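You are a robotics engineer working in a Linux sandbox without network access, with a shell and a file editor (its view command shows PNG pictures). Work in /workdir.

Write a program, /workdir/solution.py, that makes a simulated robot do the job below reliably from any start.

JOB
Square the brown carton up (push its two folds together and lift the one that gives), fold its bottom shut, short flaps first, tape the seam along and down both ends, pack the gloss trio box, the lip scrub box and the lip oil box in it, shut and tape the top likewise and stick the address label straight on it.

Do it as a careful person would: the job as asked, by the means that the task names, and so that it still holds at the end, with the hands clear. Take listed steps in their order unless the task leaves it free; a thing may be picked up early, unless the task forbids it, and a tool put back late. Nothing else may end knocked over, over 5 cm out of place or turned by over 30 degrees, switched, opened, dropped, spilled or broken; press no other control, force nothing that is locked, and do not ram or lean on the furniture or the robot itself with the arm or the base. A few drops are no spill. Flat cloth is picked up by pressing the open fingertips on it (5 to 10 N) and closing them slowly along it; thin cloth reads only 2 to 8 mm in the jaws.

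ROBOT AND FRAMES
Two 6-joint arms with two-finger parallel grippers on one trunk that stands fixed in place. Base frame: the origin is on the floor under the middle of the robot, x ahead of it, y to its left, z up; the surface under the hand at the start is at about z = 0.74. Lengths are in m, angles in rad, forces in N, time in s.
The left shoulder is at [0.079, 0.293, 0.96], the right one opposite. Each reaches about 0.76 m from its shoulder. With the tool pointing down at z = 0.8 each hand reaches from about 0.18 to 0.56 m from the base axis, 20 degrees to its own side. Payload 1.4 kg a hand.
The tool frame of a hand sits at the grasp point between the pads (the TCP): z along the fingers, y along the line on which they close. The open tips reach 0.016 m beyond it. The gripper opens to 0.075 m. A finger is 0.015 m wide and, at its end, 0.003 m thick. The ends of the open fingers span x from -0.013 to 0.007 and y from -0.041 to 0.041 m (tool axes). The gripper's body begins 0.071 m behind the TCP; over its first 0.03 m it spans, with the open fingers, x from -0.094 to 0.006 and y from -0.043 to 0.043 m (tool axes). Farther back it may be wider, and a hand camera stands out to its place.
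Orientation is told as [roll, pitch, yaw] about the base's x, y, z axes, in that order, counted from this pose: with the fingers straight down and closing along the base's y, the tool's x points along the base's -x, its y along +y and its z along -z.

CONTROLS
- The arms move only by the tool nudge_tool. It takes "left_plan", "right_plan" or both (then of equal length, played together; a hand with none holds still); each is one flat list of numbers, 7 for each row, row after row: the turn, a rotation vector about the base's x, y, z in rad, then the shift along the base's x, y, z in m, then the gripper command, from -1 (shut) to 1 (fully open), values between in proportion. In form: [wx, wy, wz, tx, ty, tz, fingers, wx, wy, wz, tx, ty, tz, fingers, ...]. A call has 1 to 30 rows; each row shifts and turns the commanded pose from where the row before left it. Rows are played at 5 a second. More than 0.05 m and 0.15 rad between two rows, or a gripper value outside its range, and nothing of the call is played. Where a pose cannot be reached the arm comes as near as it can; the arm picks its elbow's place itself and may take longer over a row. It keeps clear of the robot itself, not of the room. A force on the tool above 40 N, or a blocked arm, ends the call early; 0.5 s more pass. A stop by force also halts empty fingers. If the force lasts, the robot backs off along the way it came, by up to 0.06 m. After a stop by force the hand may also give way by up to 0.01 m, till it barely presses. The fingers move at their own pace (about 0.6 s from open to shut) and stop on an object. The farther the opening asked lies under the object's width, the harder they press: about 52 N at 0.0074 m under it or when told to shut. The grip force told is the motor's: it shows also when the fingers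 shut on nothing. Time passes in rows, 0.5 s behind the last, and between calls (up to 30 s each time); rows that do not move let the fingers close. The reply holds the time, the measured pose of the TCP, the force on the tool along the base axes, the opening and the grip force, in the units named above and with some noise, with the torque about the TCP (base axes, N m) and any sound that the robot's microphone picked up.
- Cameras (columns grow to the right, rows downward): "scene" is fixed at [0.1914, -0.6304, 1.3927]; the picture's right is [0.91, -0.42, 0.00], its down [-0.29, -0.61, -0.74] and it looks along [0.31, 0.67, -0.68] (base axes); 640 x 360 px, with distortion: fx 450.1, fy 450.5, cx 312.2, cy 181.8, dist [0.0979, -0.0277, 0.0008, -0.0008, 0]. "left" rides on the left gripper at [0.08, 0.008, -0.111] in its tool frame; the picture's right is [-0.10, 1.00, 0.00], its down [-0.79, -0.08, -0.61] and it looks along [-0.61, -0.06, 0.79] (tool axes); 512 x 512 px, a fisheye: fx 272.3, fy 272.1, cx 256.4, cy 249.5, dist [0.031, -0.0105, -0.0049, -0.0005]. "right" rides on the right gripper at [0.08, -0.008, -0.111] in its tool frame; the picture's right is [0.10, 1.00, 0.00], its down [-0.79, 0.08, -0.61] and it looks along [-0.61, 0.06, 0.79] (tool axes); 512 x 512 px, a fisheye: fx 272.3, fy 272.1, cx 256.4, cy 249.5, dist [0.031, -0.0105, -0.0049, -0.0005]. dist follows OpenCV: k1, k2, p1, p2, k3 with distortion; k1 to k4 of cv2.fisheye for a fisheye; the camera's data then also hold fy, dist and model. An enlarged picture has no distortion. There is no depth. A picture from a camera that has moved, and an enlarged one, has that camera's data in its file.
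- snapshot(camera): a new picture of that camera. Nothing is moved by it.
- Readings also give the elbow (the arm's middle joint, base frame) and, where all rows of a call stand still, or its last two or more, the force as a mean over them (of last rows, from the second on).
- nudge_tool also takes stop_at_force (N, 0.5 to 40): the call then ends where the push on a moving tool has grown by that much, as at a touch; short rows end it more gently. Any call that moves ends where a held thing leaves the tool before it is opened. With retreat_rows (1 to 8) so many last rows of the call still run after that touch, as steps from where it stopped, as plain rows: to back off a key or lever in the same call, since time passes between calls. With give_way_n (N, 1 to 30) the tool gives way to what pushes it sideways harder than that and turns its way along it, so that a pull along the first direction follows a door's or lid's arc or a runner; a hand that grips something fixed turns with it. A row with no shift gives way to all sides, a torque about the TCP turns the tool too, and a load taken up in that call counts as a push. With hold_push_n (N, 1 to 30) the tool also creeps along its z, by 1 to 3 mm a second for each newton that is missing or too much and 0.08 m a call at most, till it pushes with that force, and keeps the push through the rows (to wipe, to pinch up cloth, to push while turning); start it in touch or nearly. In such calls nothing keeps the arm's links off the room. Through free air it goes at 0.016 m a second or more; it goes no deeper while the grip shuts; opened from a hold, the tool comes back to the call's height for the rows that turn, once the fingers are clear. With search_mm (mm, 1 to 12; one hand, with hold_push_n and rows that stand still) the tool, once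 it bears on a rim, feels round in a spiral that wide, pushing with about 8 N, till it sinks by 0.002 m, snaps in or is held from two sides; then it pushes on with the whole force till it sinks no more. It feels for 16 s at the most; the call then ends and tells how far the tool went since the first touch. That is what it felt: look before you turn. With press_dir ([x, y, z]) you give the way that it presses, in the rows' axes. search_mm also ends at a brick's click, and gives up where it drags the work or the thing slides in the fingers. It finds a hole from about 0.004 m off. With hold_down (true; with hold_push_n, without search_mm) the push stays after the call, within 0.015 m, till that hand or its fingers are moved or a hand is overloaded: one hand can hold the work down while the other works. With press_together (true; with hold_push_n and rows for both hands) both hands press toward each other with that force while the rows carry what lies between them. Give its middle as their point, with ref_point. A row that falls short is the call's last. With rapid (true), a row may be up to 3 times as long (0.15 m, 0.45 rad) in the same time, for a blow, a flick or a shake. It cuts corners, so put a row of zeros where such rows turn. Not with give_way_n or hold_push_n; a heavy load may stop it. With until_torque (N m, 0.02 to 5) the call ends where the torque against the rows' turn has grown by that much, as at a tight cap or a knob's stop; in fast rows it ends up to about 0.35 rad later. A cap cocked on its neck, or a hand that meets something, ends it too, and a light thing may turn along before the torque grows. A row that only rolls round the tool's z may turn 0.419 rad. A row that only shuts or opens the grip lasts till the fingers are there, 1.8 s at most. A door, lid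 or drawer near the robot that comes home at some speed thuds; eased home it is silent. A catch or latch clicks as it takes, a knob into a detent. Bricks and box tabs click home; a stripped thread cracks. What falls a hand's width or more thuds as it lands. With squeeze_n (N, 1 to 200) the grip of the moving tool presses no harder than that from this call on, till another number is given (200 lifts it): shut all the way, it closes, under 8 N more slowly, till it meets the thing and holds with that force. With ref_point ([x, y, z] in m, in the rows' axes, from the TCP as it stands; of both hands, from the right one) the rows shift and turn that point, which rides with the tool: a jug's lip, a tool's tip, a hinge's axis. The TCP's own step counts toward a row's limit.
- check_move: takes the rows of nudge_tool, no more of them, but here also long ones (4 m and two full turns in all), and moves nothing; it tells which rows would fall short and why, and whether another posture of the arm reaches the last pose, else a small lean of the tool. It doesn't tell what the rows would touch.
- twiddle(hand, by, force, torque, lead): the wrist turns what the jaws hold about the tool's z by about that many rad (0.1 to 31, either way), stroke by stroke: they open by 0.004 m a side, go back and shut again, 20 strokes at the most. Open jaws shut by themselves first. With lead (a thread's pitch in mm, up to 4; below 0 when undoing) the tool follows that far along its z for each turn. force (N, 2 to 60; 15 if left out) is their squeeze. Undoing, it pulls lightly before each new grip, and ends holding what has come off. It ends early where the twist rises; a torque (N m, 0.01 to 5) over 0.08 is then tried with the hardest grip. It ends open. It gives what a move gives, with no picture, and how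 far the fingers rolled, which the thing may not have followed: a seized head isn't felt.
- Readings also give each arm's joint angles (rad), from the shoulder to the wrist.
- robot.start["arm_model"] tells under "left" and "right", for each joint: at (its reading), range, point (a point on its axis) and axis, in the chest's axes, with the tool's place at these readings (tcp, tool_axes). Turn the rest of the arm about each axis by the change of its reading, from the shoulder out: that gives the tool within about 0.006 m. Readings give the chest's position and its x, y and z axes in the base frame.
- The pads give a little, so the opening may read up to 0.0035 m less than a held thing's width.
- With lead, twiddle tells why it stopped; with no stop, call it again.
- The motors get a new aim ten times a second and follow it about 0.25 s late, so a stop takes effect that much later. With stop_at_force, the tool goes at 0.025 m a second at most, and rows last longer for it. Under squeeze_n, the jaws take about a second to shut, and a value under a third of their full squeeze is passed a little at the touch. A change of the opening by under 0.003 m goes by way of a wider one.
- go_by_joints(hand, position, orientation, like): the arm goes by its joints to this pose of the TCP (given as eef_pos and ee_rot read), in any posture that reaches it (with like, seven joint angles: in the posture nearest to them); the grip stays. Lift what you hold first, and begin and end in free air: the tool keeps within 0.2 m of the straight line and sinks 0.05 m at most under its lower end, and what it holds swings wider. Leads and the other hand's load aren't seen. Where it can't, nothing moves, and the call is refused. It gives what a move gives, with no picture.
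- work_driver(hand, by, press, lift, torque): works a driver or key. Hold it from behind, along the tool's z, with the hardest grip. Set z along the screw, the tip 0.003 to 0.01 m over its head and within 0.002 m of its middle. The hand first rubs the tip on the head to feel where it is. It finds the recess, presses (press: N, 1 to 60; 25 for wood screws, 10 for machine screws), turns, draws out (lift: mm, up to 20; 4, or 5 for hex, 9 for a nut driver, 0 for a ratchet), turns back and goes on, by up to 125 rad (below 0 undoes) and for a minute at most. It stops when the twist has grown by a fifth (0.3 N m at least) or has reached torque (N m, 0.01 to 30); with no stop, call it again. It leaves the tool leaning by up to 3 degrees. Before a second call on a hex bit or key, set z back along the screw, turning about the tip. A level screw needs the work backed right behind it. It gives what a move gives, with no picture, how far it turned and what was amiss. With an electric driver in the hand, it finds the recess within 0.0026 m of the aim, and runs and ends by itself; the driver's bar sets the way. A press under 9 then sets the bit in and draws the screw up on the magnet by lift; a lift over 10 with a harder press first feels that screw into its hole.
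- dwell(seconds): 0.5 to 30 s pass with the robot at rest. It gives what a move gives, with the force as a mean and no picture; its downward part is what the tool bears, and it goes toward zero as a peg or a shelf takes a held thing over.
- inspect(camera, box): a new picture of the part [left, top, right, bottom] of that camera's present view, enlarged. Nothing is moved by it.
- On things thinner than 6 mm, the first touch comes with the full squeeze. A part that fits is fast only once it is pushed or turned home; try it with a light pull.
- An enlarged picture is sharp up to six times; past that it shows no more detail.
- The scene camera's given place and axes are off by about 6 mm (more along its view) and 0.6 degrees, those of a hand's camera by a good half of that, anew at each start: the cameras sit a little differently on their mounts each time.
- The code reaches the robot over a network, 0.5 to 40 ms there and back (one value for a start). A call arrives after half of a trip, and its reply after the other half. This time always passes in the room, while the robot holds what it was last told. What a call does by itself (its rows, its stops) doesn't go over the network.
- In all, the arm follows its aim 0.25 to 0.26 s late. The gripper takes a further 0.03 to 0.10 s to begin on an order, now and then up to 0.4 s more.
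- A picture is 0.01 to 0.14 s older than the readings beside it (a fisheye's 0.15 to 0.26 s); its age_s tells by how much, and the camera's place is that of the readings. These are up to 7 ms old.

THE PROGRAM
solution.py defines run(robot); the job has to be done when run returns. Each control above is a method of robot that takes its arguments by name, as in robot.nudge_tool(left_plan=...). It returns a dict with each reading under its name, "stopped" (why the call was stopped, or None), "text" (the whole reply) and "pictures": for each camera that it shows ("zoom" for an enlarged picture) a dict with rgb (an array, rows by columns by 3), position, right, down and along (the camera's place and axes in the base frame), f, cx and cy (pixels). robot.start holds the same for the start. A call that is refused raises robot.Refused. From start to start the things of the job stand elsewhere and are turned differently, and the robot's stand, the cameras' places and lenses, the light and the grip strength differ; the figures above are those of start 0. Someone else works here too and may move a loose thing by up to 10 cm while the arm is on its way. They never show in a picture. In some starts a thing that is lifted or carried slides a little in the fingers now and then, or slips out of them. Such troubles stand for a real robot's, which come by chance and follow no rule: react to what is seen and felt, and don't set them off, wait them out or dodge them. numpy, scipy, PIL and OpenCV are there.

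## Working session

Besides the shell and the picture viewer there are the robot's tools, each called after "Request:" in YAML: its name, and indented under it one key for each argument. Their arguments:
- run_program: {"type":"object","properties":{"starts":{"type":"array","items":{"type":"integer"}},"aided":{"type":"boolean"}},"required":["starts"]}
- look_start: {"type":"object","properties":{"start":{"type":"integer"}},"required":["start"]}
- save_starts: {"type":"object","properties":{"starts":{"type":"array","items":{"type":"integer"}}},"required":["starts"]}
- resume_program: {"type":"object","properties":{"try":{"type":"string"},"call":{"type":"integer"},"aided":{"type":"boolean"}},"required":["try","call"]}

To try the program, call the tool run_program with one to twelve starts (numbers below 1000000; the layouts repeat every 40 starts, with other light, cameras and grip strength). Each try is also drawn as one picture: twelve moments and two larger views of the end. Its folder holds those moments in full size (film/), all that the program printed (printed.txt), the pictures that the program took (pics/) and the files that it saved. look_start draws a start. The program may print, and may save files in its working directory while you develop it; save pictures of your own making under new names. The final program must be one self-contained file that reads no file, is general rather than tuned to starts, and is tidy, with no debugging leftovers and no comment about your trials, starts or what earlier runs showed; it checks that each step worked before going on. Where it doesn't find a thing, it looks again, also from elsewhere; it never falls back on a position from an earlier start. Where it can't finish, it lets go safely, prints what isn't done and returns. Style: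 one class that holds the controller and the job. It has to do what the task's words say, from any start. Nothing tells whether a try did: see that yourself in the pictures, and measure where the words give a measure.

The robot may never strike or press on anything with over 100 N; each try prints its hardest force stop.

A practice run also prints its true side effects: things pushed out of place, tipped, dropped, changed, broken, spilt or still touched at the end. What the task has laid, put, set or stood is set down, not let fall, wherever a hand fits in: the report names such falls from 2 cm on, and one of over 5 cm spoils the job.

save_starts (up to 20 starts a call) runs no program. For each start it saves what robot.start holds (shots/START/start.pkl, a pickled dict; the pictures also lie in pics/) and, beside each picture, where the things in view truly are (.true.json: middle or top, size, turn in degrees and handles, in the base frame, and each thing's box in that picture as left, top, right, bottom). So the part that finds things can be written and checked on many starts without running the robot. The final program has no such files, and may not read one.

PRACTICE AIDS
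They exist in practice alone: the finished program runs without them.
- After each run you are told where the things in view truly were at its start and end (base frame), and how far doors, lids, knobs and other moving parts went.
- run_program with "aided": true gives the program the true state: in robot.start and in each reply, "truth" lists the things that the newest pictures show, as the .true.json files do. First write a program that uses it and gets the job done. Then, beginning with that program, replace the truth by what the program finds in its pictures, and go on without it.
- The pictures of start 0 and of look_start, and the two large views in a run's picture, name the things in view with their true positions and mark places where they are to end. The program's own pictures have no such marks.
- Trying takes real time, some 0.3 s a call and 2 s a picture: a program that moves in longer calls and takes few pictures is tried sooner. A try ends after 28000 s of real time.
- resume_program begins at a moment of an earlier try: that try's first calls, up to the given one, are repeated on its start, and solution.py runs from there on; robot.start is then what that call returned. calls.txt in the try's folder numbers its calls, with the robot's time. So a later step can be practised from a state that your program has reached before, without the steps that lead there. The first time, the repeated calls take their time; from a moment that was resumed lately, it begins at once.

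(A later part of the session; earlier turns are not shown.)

```bash
cd /workdir; ls; ls src
```

```text
__pycache__
cal1.py
dbg.py
dev.py
dry.py
dv.py
e1.py
e10.py
e11.py
e12.py
e13.py
e14.py
e15.py
e16.py
e17.py
e18.py
e2.py
e3.py
e4.py
e5.py
e6.py
e7.py
e8.py
e9.py
ff.py
fl.py
g1.py
gn.py
ik1.py
ik2.py
lf.py
lib.py
lib2.py
lib3.py
lk.py
maps.py
mk.sh
mont.py
pics
ro.py
runs
shots
solution.py
sq.py
src
start0
t1.py
t2.py
t3.py
t4.py
t5.py
v
vis.py
a_base.py
c_move.py
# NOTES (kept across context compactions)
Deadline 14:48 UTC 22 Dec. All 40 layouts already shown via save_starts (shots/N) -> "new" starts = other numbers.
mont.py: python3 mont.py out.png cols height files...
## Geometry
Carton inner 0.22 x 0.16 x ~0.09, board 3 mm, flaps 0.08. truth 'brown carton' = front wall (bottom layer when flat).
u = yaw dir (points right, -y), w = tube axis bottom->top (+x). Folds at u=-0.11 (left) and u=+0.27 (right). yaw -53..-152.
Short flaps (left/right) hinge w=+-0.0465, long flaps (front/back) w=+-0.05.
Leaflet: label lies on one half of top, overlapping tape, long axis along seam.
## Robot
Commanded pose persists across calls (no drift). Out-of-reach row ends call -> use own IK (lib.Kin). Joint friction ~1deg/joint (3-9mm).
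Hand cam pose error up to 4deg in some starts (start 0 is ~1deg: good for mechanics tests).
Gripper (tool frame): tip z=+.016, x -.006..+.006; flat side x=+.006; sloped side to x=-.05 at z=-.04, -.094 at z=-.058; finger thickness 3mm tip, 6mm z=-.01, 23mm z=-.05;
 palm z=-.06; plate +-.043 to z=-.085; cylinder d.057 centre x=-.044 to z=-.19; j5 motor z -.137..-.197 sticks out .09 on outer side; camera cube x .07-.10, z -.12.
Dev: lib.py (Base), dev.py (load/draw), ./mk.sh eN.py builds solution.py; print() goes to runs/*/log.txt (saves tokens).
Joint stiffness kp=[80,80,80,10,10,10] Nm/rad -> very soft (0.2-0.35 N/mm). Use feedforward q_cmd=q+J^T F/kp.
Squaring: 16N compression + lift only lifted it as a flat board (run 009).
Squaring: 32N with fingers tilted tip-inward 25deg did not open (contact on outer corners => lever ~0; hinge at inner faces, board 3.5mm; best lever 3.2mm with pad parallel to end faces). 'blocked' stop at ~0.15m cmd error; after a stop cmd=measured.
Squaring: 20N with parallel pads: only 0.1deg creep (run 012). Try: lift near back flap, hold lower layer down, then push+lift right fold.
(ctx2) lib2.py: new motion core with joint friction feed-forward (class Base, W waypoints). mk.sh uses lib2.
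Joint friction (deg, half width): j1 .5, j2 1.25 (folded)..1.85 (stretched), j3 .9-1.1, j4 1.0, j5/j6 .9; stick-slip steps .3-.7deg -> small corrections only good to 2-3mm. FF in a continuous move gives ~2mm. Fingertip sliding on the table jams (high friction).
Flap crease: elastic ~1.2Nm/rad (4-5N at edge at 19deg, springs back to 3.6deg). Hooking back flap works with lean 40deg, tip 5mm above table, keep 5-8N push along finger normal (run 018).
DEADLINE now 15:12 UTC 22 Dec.
SQUARING WORKS (run 019, e7.py): closed fingers, closing dir along u; left leaning out 25deg (undercut), right leaning in 8deg (overhang); 15N, lift right fold 60mm, then 25N -> opens to 25deg (limited by fold height).
Walls spring back ~62deg (92->30, 117->52): must over-fold to ~152. Opens at 15-20N. Base.save()/states.pkl restores my controller state on resume_program; s.mem for own data.
```

```bash
cd /workdir; cat src/a_base.py
```

```text
"""Squares up a flat carton, shuts and tapes its bottom, packs three boxes, shuts and tapes its top and labels it.

Lengths are in m. Angles are in degrees, except joint angles and rotation vectors, which are in rad.
"""
from collections import namedtuple

import cv2
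import numpy as np
from scipy.ndimage import gaussian_filter1d, maximum_filter1d
from scipy.optimize import least_squares
from scipy.spatial.transform import Rotation

EX, EY, EZ = np.eye(3)
DEG = np.pi / 180
HANDS = ('left', 'right')
OTHER = {'left': 'right', 'right': 'left'}
TABLE = .74


class Trouble(Exception):
    """A step did not go as it should."""


# ---------------------------------------------------------------- geometry

Box = namedtuple('Box', 'c R half')


def vec(*values):
    return np.array(values, float)


def dot(a, b):
    return (a * b).sum(-1)


def length(v):
    return np.linalg.norm(v, axis=-1)


def unit(v):
    return v / (length(v)[..., None] + 1e-12)


def cos(angle):
    return np.cos(angle * DEG)


def sin(angle):
    return np.sin(angle * DEG)


def mix(a, b, angle):
    """The direction a, turned by the angle toward the direction b, which is square to it."""
    return a * cos(angle) + b * sin(angle)


def heading(angle):
    return mix(EX, EY, angle)


def yaw_of(v):
    return np.arctan2(v[1], v[0]) / DEG


def wrap(angle, period=360):
    return (angle + period / 2) % period - period / 2


def turn(rotation_vector):
    return cv2.Rodrigues(np.asarray(rotation_vector, float))[0]


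def turn_of(R):
    return Rotation.from_matrix(R).as_rotvec()


def yawed(angle):
    return turn(EZ * angle * DEG)


def frame_zx(z, x):
    z = unit(z)
    x = unit(x - z * (x @ z))
    return np.c_[x, np.cross(z, x), z]


def frame_zy(z, y):
    return frame_zx(z, np.cross(y, z))


def at_height(p, z):
    return vec(p[0], p[1], z)


def box_gap(box, points):
    d = np.abs((points - box.c) @ box.R) - box.half
    return length(np.maximum(d, 0)) + np.minimum(d.max(-1), 0)


def ball_gap(a, b):
    return (length(a[0][..., :, None, :] - b[0][..., None, :, :]) - a[1][:, None] - b[1]).min((-1, -2))


# ---------------------------------------------------------------- the arms

ROOT = {'left': vec(.06, .3, .96), 'right': vec(.06, -.3, .96)}
SHOULDER, UPPER_ARM, FOREARM, WRIST, HAND, HAND_OFFSET, ELBOW_BEND = .02, .264, .2523, .0739, .1664, .044, 13.76 * DEG
LIMITS = np.array([[-140, 140], [-88, 118], [14, 175], [-88, 88], [2, 178], [-118, 118]]) * DEG
STIFFNESS = vec(80, 80, 80, 10, 10, 10)
FRICTION = vec(.45, 1.25, .9, 1, .85, .85) * DEG
TIP = vec(0, 0, .016)
LENS = vec(.08, 0, -.111)
FINGER_BALLS = np.array([[0, .002, .011, .005], [-.005, .003, -.003, .008], [-.002, .005, -.02, .008],
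                         [-.022, .005, -.022, .009], [-.006, .01, -.042, .012], [-.024, .01, -.042, .012],
                         [-.045, .01, -.045, .012]])
PALM_BALLS = np.array([[x, y, -.072, .018] for x in (-.079, -.044, -.009) for y in (-.028, 0, .028)]
                      + [[-.044, 0, z, .032] for z in (-.11, -.14, -.17)]
                      + [[.035, 0, -.11, .02], [.085, 0, -.12, .024]])
FINGER_ENDS = [0, 1, 2, 3, 7, 8, 9, 10]

# A waypoint: pose of the TCP, grip command, and the force that the tool is to exert at its point `at`.
Way = namedtuple('Way', 'p R grip force at', defaults=(None, None, None, None, TIP))
# A joint target: angles, the side on which each joint's friction lies, the wrench to exert, grip command.
Target = namedtuple('Target', 'q side wrench grip')


def forward(hand, q):
    """Position and axes of the TCP, and a point on and the direction of each joint's axis."""
    q1, q2, q3, q4, q5, q6 = np.moveaxis(np.asarray(q, float), -1, 0)[..., None]
    out, side = np.cos(q1) * EX + np.sin(q1) * EY, np.cos(q1) * EY - np.sin(q1) * EX

    def lean(angle):
        return np.cos(angle) * EZ + np.sin(angle) * out

    shoulder = ROOT[hand] + SHOULDER * out
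    elbow = shoulder + UPPER_ARM * lean(q2)
    wrist = elbow + FOREARM * lean(q2 + q3 - ELBOW_BEND)
    link, up = lean(q2 + q3 + q4), lean(q2 + q3 + q4 - np.pi / 2)
    knuckle = wrist + WRIST * link
    z, across = link * np.sin(q5) + side * np.cos(q5), side * np.sin(q5) - link * np.cos(q5)
    x, y = across * np.sin(q6) - up * np.cos(q6), across * np.cos(q6) + up * np.sin(q6)
    return (knuckle + HAND * z + HAND_OFFSET * x, np.stack([x, y, z], -1),
            np.stack([ROOT[hand] + 0 * out, shoulder, elbow, wrist, knuckle, knuckle], -2),
            np.stack([EZ + 0 * out, side, side, side, -up, z], -2))


def inverse(hand, p, R):
    """Joint angles for a pose, and their least distance from a limit (below 0: out of reach)."""
    x, y, z = R[..., 0], R[..., 1], R[..., 2]
    knuckle = p - HAND * z - HAND_OFFSET * x - ROOT[hand]
    q1 = np.arctan2(knuckle[..., 1], knuckle[..., 0])
    c, s = np.cos(q1)[..., None], np.sin(q1)[..., None]
    out, side = c * EX + s * EY, c * EY - s * EX
    link = np.arctan2(-z[..., 2], dot(z, out)) + np.pi / 2
    r, t = dot(knuckle, out) - SHOULDER - WRIST * np.sin(link), knuckle[..., 2] - WRIST * np.cos(link)
    stretch = (r * r + t * t - UPPER_ARM ** 2 - FOREARM ** 2) / (2 * UPPER_ARM * FOREARM)
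    bend = np.arccos(np.clip(stretch, -1, 1))
    q2 = np.arctan2(r, t) - np.arctan2(FOREARM * np.sin(bend), UPPER_ARM + FOREARM * np.cos(bend))
    q3 = bend + ELBOW_BEND
    up = np.sin(link)[..., None] * EZ - np.cos(link)[..., None] * out
    q = np.stack([q1, q2, q3, link - q2 - q3, np.arccos(np.clip(dot(z, side), -1, 1)),
                  np.arctan2(dot(y, up), -dot(x, up))], -1)
    return q, np.minimum(q - LIMITS[:, 0], LIMITS[:, 1] - q).min(-1) - np.maximum(stretch - 1, 0)


def jacobian(hand, q):
    p, _, points, axes = forward(hand, q)
    return np.vstack([np.cross(axes, p - points).T, axes.T])


def arm_balls(hand, q, grip, held=None):
    """Centres and radii of the balls that cover the hand, the arm and what is held."""
    p, R, points, axes = forward(hand, q)
    finger = FINGER_BALLS + vec(0, .01875 * (grip + 1), 0, 0)
    local = np.vstack([finger, finger * vec(1, -1, 1, 1), PALM_BALLS] + ([] if held is None else [held]))
    t = np.linspace(.2, 1, 5)[:, None]
    centres = [p[..., None, :] + local[:, :3] @ np.swapaxes(R, -1, -2), points[..., 4:5, :] - .06 * axes[..., 4:5, :]]
    centres += [points[..., i:i + 1, :] * (1 - t) + points[..., i + 1:i + 2, :] * t for i in (2, 1)]
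    return np.concatenate(centres, -2), np.r_[local[:, 3], .04, [.042] * 5, [.05] * 5]


def opening(width):
    """The grip command that opens the jaws this wide."""
    return min(width / .0375 - 1, 1)


def tip(p, R, grip=None, force=None, at=TIP):
    """The waypoint that puts the tool's point `at` at p."""
    return Way(p - R @ at, R, grip, force, at)


def poke(p, R, way, force=None):
    """Shut fingers, with the corner of their tip that leads along `way` at p."""
    return tip(p, R, -1, force, TIP + np.clip(3 * way @ R, -1, 1) * vec(.006, .003, 0))


def shifted(way, shift):
    return way._replace(p=way.p + shift)


def fan(z, x, spreads=(12, 24), rolls=range(0, 360, 30)):
    """Tool orientations round the direction z, the nearest first."""
    tilts = [0 * EX] + [heading(way) * spread * DEG for spread in spreads for way in range(0, 360, 45)]
    return [frame_zx(z, x) @ turn(tilt) @ yawed(roll) for tilt in tilts for roll in rolls]


def pace(rows, gentle_end):
    """The fractions of a stretch that are done after each row."""
    done = np.cumsum([1] * int(np.ceil(rows - .999)) + [.6, .3, .1] if gentle_end and rows > 1.5
                     else [1] * int(np.ceil(rows - 1e-6)))
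    return done / done[-1]
```

```bash
cd /workdir; cat src/c_move.py
```

```text
class Packer:
    """The controller and the job."""

    def __init__(self, robot):
        self.robot, self.reading = robot, robot.start
        self.rng = np.random.default_rng(0)
        self.zero_error = {h: np.zeros(6) for h in HANDS}
        self.mount_error = {h: np.zeros(6) for h in HANDS}
        self.bias = {h: np.zeros(6) for h in HANDS}
        self.load = {h: (0., TIP) for h in HANDS}
        self.held = {h: None for h in HANDS}
        self.sent, self.target = {}, {}
        for h in HANDS:
            self.take_over(h, opening(self.reading[h + '_grip_width']))
        self.room = {'table': Box(vec(.6, 0, TABLE - .1), np.eye(3), vec(1, 2, .1)),
                     'trunk': Box(vec(-.06, 0, .87), np.eye(3), vec(.2, .2, .025)),
                     'mast': Box(vec(-.1, 0, 1.3), np.eye(3), vec(.06, .06, .5))}
        self.table_outline = self.carton = self.spot = None
        self.gun = self.gun_home = self.gun_in_hand = self.label = None
        self.boxes = {}

    # ------------------------------------------------------------ moving

    def read_pose(self, h):
        R = Rotation.from_euler('xyz', self.reading[h + '_ee_rot']).as_matrix() * vec(-1, 1, -1)
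        return np.array(self.reading[h + '_eef_pos']), R

    def joints(self, h):
        return inverse(h, *self.read_pose(h))[0] + self.zero_error[h]

    def pose(self, h):
        return Way(*forward(h, self.joints(h))[:2])

    def wanted(self, h):
        return Way(*forward(h, self.target[h].q)[:2])

    def lag(self, h, at=TIP):
        """How far the tool's point `at` has still to go to where it is wanted."""
        wanted, pose = self.wanted(h), self.pose(h)
        return wanted.p + wanted.R @ at - pose.p - pose.R @ at

    def width(self, h):
        return self.reading[h + '_grip_width']

    def take_over(self, h, grip):
        """Goes on from where the arm stands."""
        self.sent[h] = self.read_pose(h)
        self.target[h] = Target(self.joints(h), np.zeros(6), np.zeros(6), grip)
        self.bias[h] = np.zeros(6)

    def wait(self, seconds):
        self.reading = self.robot.dwell(seconds=seconds)

    def command_for(self, h, target):
        """The pose to send so that the soft joints come to rest at the target and exert its wrench."""
        weight, centre = self.load[h]
        wrench = target.wrench + weight * np.r_[EZ, np.cross(forward(h, target.q)[1] @ centre, EZ)]
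        q = (target.q - self.zero_error[h] + self.bias[h] + FRICTION * target.side
             + jacobian(h, target.q).T @ wrench / STIFFNESS)
        return forward(h, np.clip(q, LIMITS[:, 0] + .005, LIMITS[:, 1] - .005))[:2]

    def trim(self, h, free=(), at=TIP):
        """Makes up for what the joints trail by, but not for a trail of the point `at` along the directions `free`."""
        target = self.target[h]
        error = target.q - self.joints(h)
        if len(free):
            J = jacobian(h, target.q)
            N = np.array(free) @ (J[:3] + np.cross(J[3:].T, self.wanted(h).R @ at).T)
            error = error - (N / STIFFNESS).T @ np.linalg.solve((N / STIFFNESS) @ N.T, N @ error)
        most = vec(4, 4, 4, 12, 12, 12) * DEG
        self.bias[h] = np.clip(self.bias[h] + .7 * error, -most, most)
        self.target[h] = target._replace(side=np.clip(target.side + error / (.4 * DEG), -1, 1))

    @staticmethod
    def next_target(before, q, wrench, grip):
        return Target(q, np.clip(before.side + (q - before.q) / (.15 * DEG), -1, 1), wrench, grip)

    def play(self, targets):
        """Sends a list of joint targets, one for each moving hand in each row."""
        rows, sent = [], {h: self.sent[h] for h in targets[0]}
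        for target in targets:
            step = {}
            for h in sent:
                p, R = self.command_for(h, target[h])
                step[h] = np.r_[turn_of(R @ sent[h][1].T), p - sent[h][0]]
            n = int(max(max(length(x[:3]) / .149, length(x[3:]) / .0495) for x in step.values())) + 1
            for _ in range(n):
                sent = {h: (sent[h][0] + x[3:] / n, turn(x[:3] / n) @ sent[h][1]) for h, x in step.items()}
                rows.append(({h: [*map(float, x / n), float(target[h].grip)] for h, x in step.items()}, sent, target))
        for i in range(0, len(rows), 30):
            part = rows[i:i + 30]
            self.reading = self.robot.nudge_tool(**{h + '_plan': [x for row in part for x in row[0][h]] for h in sent})
            self.sent.update(part[-1][1])
            self.target.update(part[-1][2])
            if self.reading['stopped'] or 'out of reach' in self.reading['text']:
                for h in sent:
                    self.take_over(h, self.target[h].grip)
                raise Trouble(f"a move was stopped ({self.reading['stopped'] or 'out of reach'})")

    def move(self, paths, speed=.1, spin=.6, rest=1):
        """Moves the hands together along straight lines through their waypoints."""
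        paths = {h: path if isinstance(path, list) else [path] for h, path in paths.items()}
        now, targets, count = {h: self.target[h] for h in paths}, [], max(map(len, paths.values()))
        for i in range(count):
            stretches, rows = {}, 1
            for h, path in paths.items():
                way, (p0, R0) = path[min(i, len(path) - 1)], forward(h, now[h].q)[:2]
                p, R = p0 if way.p is None else way.p, R0 if way.R is None else way.R
                force = np.zeros(3) if way.force is None else way.force
                start, rotation = p0 + R0 @ way.at, turn_of(R @ R0.T)
                shift, change = p + R @ way.at - start, np.r_[force, np.cross(R @ way.at, force)] - now[h].wrench
                stretches[h] = way, start, shift, R0, rotation, now[h], change
                rows = max(rows, 5 * length(shift) / speed, 5 * length(rotation) / spin, length(change[:3]) / 4)
            for t in pace(rows, i == count - 1):
                for h, (way, start, shift, R0, rotation, first, change) in stretches.items():
                    R = turn(rotation * t) @ R0
                    q, margin = inverse(h, start + shift * t - R @ way.at, R)
                    if margin < -4 * DEG:
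                        raise Trouble(f'the {h} arm cannot reach a place on its way')
                    grip = first.grip if way.grip is None else way.grip
                    now[h] = self.next_target(now[h], q, first.wrench + change * t, grip)
                targets.append(dict(now))
        self.play(targets + targets[-1:] * rest)

    def jaws(self, h, grip):
        self.play([{h: self.target[h]._replace(grip=grip)}] * 5)

    def balls(self, h, q=None, grip=None):
        target = self.target[h]
        return arm_balls(h, target.q if q is None else q, target.grip if grip is None else grip, self.held[h])

    def clearance(self, h, q, grip=None, ignore=(), touching=False, extra=()):
        """Least distance of the arm in the postures q from the room and the other arm."""
        centres, radii = self.balls(h, q, grip)
        if touching:
            radii[FINGER_ENDS] = -1
        boxes = [box for name, box in self.room.items() if not name.startswith(ignore)] + list(extra)
        gaps = [(box_gap(box, centres) - radii).min(-1) for box in boxes]
        if 'arm' not in ignore:
            gaps.append(ball_gap((centres, radii), self.balls(OTHER[h])) - .01)
        return np.min(gaps, 0)

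    def rate(self, h, paths, ignore=(), room=.015, extra=()):
        """For each path: 1 where it keeps well off the joints' limits and the room, below 0 where it does not."""
        q, margin = inverse(h, np.array([[w.p for w in path] for path in paths]),
                            np.array([[w.R for w in path] for path in paths]))
        score = np.minimum(margin.min(1) / (20 * DEG), 1)
        score[np.abs(np.diff(q, axis=1)).max((1, 2), initial=0) > 2.2] = -1
        some = score > 0
        if some.any():
            gap = self.clearance(h, q[some], paths[0][0].grip, ignore, True, extra).min(1)
            score[some] = np.minimum(score[some], gap / room)
        return score

    def choose(self, h, options, path_of, ignore=(), room=.015, extra=()):
        """The option whose path rates best, earlier ones being preferred."""
        score = self.rate(h, [path_of(option) for option in options], ignore, room, extra)
        best = np.argmax(score - np.linspace(0, .3, len(options)))
        if score[best] < -.3:
            raise Trouble(f'the {h} hand finds no room for its work')
        return options[best]

    def route(self, h, goal, grip):
        """The postures by which the arm gets to the goal and keeps off everything."""
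        start, t = self.target[h].q, np.linspace(0, 1, 16)[:, None]
        ends = self.clearance(h, np.array([start, goal]), grip)

        def cost(*via):
            legs = list(zip((start, *via), (*via, goal)))
            q = np.concatenate([a + (b - a) * t for a, b in legs])
            p = forward(h, q)[0]
            need = np.minimum(ends[0] + .3 * length(p - p[0]), ends[1] + .3 * length(p - p[-1])) - .003
            lack = (np.minimum(need, .03) - self.clearance(h, q, grip)).max()
            return max(lack, 0), sum(np.abs(b - a).max() for a, b in legs)

        best, best_via = cost(), []
        for i in range(600):
            if best[0] == 0 and (i == 0 or i > 50):
                break
            if len(best_via) and i % 2:
                around, spread = best_via, .3
            else:
                shares = vec(.5) if i % 4 else vec(.1, .9)
                around, spread = start + (goal - start) * shares[:, None] + vec(0, -.15, -.1, 0, 0, 0), 1
            via = around + spread * vec(.3, .35, .35, .35, .3, .15) * self.rng.normal(size=around.shape)
            via = np.clip(via, LIMITS[:, 0] + .1, LIMITS[:, 1] - .1)
            tried = cost(*via)
            if tried < best:
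                best, best_via = tried, via
        if best[0] > .015:
            raise Trouble(f'the {h} arm finds no free way')
        return [*best_via, goal]

    def go(self, h, way, spin=.9):
        """Takes the hand through free air to the waypoint."""
        goal, margin = inverse(h, way.p, way.R)
        if margin < -2 * DEG:
            raise Trouble(f'the {h} arm cannot reach its place')
        now, targets = self.target[h], []
        grip = now.grip if way.grip is None else way.grip
        self.bias[h] = np.zeros(6)
        for q in self.route(h, goal, max(grip, now.grip)):
            q0 = now.q
            rows = max(5 * (np.abs(q - q0) * vec(1, 1, 1, .8, .8, .7)).max() / spin,
                       length(forward(h, q)[0] - forward(h, q0)[0]) / (.06 * spin), 1)
            for t in pace(rows, q is goal):
                now = self.next_target(now, q0 + (q - q0) * t, np.zeros(6), grip)
                targets.append({h: now})
        self.play(targets + targets[-1:])
```

```bash
cd /workdir; cat vis.py; cat t2.py; cat t3.py; cat dv.py
```

```text
from scipy.ndimage import gaussian_filter1d, maximum_filter1d
STEP, LINE, ANY = 0, 1, 2
def moved(cam, x, about=None):
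    R = rv(x[:3]); o = np.asarray(cam['position']); about = o if about is None else about
    return dict(cam, position=about+R @ (o-about)+x[3:6], **{k: R @ np.asarray(cam[k]) for k in ('right', 'down', 'along')})
def sample(edges, gap):
    """edges: (from, to, toward the bright side, kind) -> points, tangents, sides, kinds, index"""
    out = []
    for i, (a, b, side, kind) in enumerate(edges):
        n = max(int(np.linalg.norm(b-a)/gap), 1)
        out += [(a+(b-a)*(k+.5)/n, (b-a)/n, side, kind, i) for k in range(n)]
    return [np.array(x) for x in zip(*out)]
def response(img, px, tan, nrm, kind, reach):
    t = np.linspace(-.4, .4, 5)[None, None, :, None]; k = np.arange(-reach-4, reach+4.1, .5)[None, :, None, None]
    P = (px[:, None, None]+nrm[:, None, None]*k+tan[:, None, None]*t).astype(np.float32).reshape(len(px), -1, 2)
    V = cv2.remap(img, P[..., 0], P[..., 1], cv2.INTER_LINEAR, borderValue=(np.nan,)*3).reshape(len(px), -1, 5, 3).mean(2)
    g = gaussian_filter1d(V, 1.6, 1, order=1, truncate=3)*4; c = gaussian_filter1d(V.mean(2), 2.2, 1, order=2, truncate=3)*12
    r = np.where(kind[:, None] == STEP, g.mean(2), np.where(kind[:, None] == LINE, c*2, np.linalg.norm(g, axis=2)*.7))
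    r = np.maximum(np.nan_to_num(r[:, 8:-8]), 0)
    return r/(r+.1), np.isfinite(V[:, V.shape[1]//2, 0])
def climb(J, x, r, spread, rng, blur):
    """The parameters, in units of their prior spread, that put most edge under the samples."""
    mid = r.shape[1]//2; rows = np.arange(len(r)); m = np.zeros(len(x)); C = spread
    for b in np.geomspace(blur, max(blur/4, .5), 6):
        f = gaussian_filter1d(maximum_filter1d(r, int(b*2)*2+1, 1), b*1.4, 1); f[:, [0, -1]] = 0
        H = m+rng.normal(size=(1200, len(x))) @ np.linalg.cholesky(C).T
        score = f[rows, np.clip(np.rint(H @ J.T*2).astype(int)+mid, 0, 2*mid)].mean(1)-.002*((x+H)**2).sum(1)
        E = H[np.argsort(-score)[:40]]; m = E[:12].mean(0); C = (E-m).T @ (E-m)/40*1.3+np.eye(len(x))*1e-6
    return m, C
def fit(img, model, n, rng, wide=40):
    """model(x) -> pixels, tangents, normals, kinds, visible."""
    x = np.zeros(n); C = np.eye(n)
    for reach, blur in ((wide, wide/8), (14, 2), (4, 0), (3, 0)):
        px, tan, nrm, kind, ok = model(x)
        J = np.stack([dot(model(x+e*.01)[0]-px, nrm)*100 for e in np.eye(n)], 1)
        r, seen = response(img, px, tan, nrm, kind, reach); ok = ok & seen; r, J = r[ok], J[ok]
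        if ok.sum() < 8: return x, None, 0
        if blur: m, C = climb(J, x, r, C, rng, blur); x = x+m; C = np.linalg.inv(J.T @ J/len(J)/16+np.eye(n)); continue
        k = np.arange(r.shape[1])*.5-reach; i = (r*np.exp(-k*k/18))[:, 1:-1].argmax(1)+1; rows = np.arange(len(r))
        a, b, c = r[rows, i-1], r[rows, i], r[rows, i+1]; d = k[i]+.25*np.clip((c-a)/(2*b-a-c+1e-6), -1, 1); m = np.zeros(n)
        for _ in range(6):
            w = b/(1+((d-J @ m)/.8)**2); H = J.T @ (J*w[:, None]); m = np.linalg.solve(H+np.eye(n), J.T @ (w*d)-x)
        x = x+m
    return x, H, w.mean()
def viewer(S, place):
    P, T, side, kind = S[:4]
    def model(x):
        cam, R, o = place(x); Q = o+P @ R.T; px = project(cam, Q)
        tan = project(cam, Q+T @ R.T*.5)-project(cam, Q-T @ R.T*.5); nrm = unit(tan[:, ::-1]*A(1, -1))
        nrm *= np.where(dot(project(cam, Q+side @ R.T*.002)-px, nrm) < 0, -1, 1)[:, None]
        return px, tan, nrm, kind, (Q-cam['position']) @ cam['along'] > .02
    return model
def logimg(cam, mask=None):
    img = np.log(cam['rgb'].astype(np.float32)+8)
    if mask is not None: img[mask] = np.nan
    return img
from dv import *
exec(open('vis.py').read())
# static mask of the open gripper
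for h in HANDS:
    ims=np.array([cv2.imread(f).max(2) for f in glob.glob(f'runs/005_start*/*_{h}.png')]).astype(float)
    m=(np.percentile(ims,70,axis=0)<95).astype(np.uint8); np.save(f'v/mask_{h}.npy',cv2.dilate(m,np.ones((7,7)))>0)
def flat_edges(eye):
    E=[]; z=lambda u: .007+min((u+.11)/.16,1)*.0056
    P=lambda u,w: A(u,w,z(u))
    for k in (1,-1):
        E+=[(P(.053,k*.13),P(.267,k*.13),EY*k,STEP),(P(-.107,k*.0465),P(.047,k*.0465),EY,LINE),(P(.053,k*.05),P(.267,k*.05),EY,LINE),(P(.05,k*.055),P(.05,k*.125),EX,LINE),
            (P(.268,k*.052),P(.268,k*.128),EX,STEP)]
        if eye[1]*k<.127: E+=[(P(-.107,k*.1265),P(.047,k*.1265),EY*k,STEP)]
        else: E+=[(A(-.107,k*.13,0),A(.047,k*.13,0),EY*k,STEP)]
    E+=[(P(.27,-.048),P(.27,.048),EX,STEP),(P(.05,-.045),P(.05,.045),EX,LINE)]
    if eye[0]>-.11: E+=[(P(-.11,-.045),P(-.11,.045),-EX,STEP),(P(-.108,-.125),P(-.108,-.05),-EX,STEP),(P(-.108,.125),P(-.108,.05),-EX,STEP)]
    return E
SIG=A(2.5*D,2.5*D,2.5*D,.007,.007,.007)
def camfit(d,h):
    cam=d['cam']; t=d['truth']['brown carton']; c=A(*t['centre'][:2],.74)
    a=A(*d['truth']['brown carton back wall']['pivot'])-A(*d['truth']['brown carton front top flap']['centre']) if 0 else None
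    c,C=carton_true(d['truth'])
    S=sample(flat_edges((cam['position']-c)@C),.012); L=d['last']; p,R=np.array(L[h+'_eef_pos']),ori(*L[h+'_ee_rot'])
    model=viewer(S,lambda x:(moved(cam,x*SIG,p),C,c))
    x,H,sup=fit(logimg(cam,np.load(f'v/mask_{h}.npy')),model,6,np.random.default_rng(0))
    im=cv2.resize(cam['rgb'][:,:,::-1],None,fx=2,fy=2)
    for q in model(x)[0]: cv2.circle(im,tuple(np.round((q*2+.5)*16).astype(int)),20,(0,255,0),-1,cv2.LINE_AA,4)
    return x*SIG,sup,im,ik(h,p,R)[0]
if __name__=='__main__':
  out=[]
  for run in sys.argv[1:]:
    ims=[]
    for f in sorted(glob.glob(f'runs/{run}/[0-9]*_*.pkl')):
        d=load(f); h=d['which']
        if h=='scene': continue
        x,sup,im,q=camfit(d,h); dq=np.linalg.solve(jacobian(h,q),np.r_[x[3:],x[:3]]); R=fk(h,q)[1]
        print(f[-12:-4],round(sup,2),'q',I(q/D),' rot',I(x[:3]/D*10),'tool',I(x[:3]@R/D*10),' dTCP',I(x[3:]*1e3),' dq',I(dq/D*10)); ims.append(cv2.resize(im[:700],None,fx=.5,fy=.5,interpolation=cv2.INTER_AREA))
        out.append((run,h,q,x,sup,f))
  pickle.dump(out,open('v/cal.pkl','wb'))
  cv2.imwrite('v/m.png',np.vstack([np.hstack(ims[i:i+4]) for i in (0,4,12,16)]))
from dv import *
data=pickle.load(open('v/cal.pkl','rb'))
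def gtau(h,q):
    p,R,P,Z=fk(h,q)
    M=[(1,(P[1]+P[2])/2,1.3),(2,(P[2]+P[3])/2,1.0),(3,(P[3]+P[4])/2,.45),(4,P[4]+R[:,2]*.02,.4),(5,p+R@A(-.035,0,-.08),.6)]
    return np.array([sum(np.cross(c-P[j],-EZ*9.81*m)@Z[j] for k,c,m in M if k>=j) for j in range(6)])
def cols(h,q,parts):
    J=jacobian(h,q); p,R,P,Z=fk(h,q); o=[]; s=[]
    if 'q' in parts: o.append(J); s+=[1.5*D]*6
    if 'm' in parts:
        c=R@A(.08,0,-.111); o.append(np.block([[R,np.cross(R.T,-c).T],[0*R,R]])); s+=[.0025]*3+[.25*D]*3
    if 'b' in parts:
        o.append(np.block([[np.eye(3),np.cross(np.eye(3),p-ROOT[h]).T],[np.zeros((3,3)),np.eye(3)]])); s+=[.003]*3+[.7*D]*3
    if 'g' in parts: o.append(J*gtau(h,q)/A(10,10,5,1,1,1)); s+=[1*D]*6
    if 's' in parts: o.append(J*np.tanh(gtau(h,q)/.05)); s+=[.5*D]*6
    if 't' in parts: o.append(np.block([[0*R],[R]])); s+=[2*D]*3
    if 'r' in parts: o.append(np.block([[0*R],[np.eye(3)]])); s+=[2*D]*3
    if 'p' in parts: o.append(np.block([[np.eye(3)],[0*R]])); s+=[.005]*3
    if 'k' in parts: o.append(J*(q-A(0,.3,1.5,1,1.57,0))); s+=[.02]*6
    if 'c' in parts: o+= [J*np.cos(q),J*np.sin(q)]; s+=[1*D]*12
    return np.hstack(o),np.array(s)
w=1/A(.0012,.0012,.0012,.25*D,.25*D,.25*D)
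if __name__=='__main__':
  for parts in sys.argv[1:]:
    print(parts)
    for run in sorted({d[0] for d in data}):
        for h in HANDS:
            L=[d for d in data if d[0]==run and d[1]==h and d[4]>.15]
            X=[cols(h,d[2],parts) for d in L]; s=X[0][1]; X=np.array([x[0]*s*w[:,None] for x in X]); Y=np.array([np.r_[d[3][3:],d[3][:3]]*w for d in L])
            def sol(i): M=X[i].reshape(-1,len(s)); return np.linalg.solve(M.T@M+np.eye(len(s)),M.T@Y[i].ravel())
            n=len(L); e=np.array([Y[i]-X[i]@sol(np.arange(n)!=i) for i in range(n)])/w; x=sol(np.ones(n,bool))
            print('  ',run,h[0],'loo mm',np.round(e[:,:3].std(0)*1e3,1),'deg',np.round(e[:,3:].std(0)/D,2),I(x*10))
import sys,os,glob,pickle,json
import numpy as np, cv2
src=(open('/workdir/lib3.py').read()+open('/workdir/dbg.py').read()).replace("_log=open('log.txt','w') if not __name__.startswith('lib') else None","_log=None")
exec(src)
from mont import mont
def load(f):
    f=f[:-4] if f.endswith(('.png','.pkl')) else f
    d=pickle.load(open(f+'.pkl','rb')); d['cam']['rgb']=cv2.imread(f+'.png')[:,:,::-1].copy(); return d
def draw(im,cam,segs,col=(0,255,0),k=1):
    for a,b in segs:
        P=np.linspace(a,b,12)
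        if np.any((P-cam['position'])@cam['along']<0.005): continue
        p=(project(cam,P)+.5)*k-.5
        cv2.polylines(im,[np.round(p*16).astype(np.int32)],False,col,1,cv2.LINE_AA,4)
    return im
def shot(n):
    s=pickle.load(open(f'/workdir/shots/{n}/start.pkl','rb')); T={}
    for c in ['scene','right','left']:
        for t in json.load(open(f'/workdir/shots/{n}/pics/000_{c}.true.json'))['things']: T[t['name']]=t
    return s,T
def rect(cam,o,ex,ey,xr,yr,res=.0005,grid=.02):
    xs=np.arange(xr[0],xr[1],res); ys=np.arange(yr[1],yr[0],-res)
    P=o+xs[None,:,None]*ex+ys[:,None,None]*ey
    px=project(cam,P).astype(np.float32)
    im=cv2.remap(cam['rgb'][:,:,::-1],px[...,0],px[...,1],cv2.INTER_LINEAR)
    if grid:
        for x in np.arange(np.ceil(xr[0]/grid),xr[1]/grid)*grid:
            i=int((x-xr[0])/res); im[::4,min(i,im.shape[1]-1)]=(255,255,0); cv2.putText(im,str(int(round(x*1e3))),(i+1,10),0,.33,(0,255,0))
        for y in np.arange(np.ceil(yr[0]/grid),yr[1]/grid)*grid:
            i=int((yr[1]-y)/res); im[min(i,im.shape[0]-1),::4]=(255,255,0); cv2.putText(im,str(int(round(y*1e3))),(1,i-1),0,.33,(0,255,0))
    return im
```

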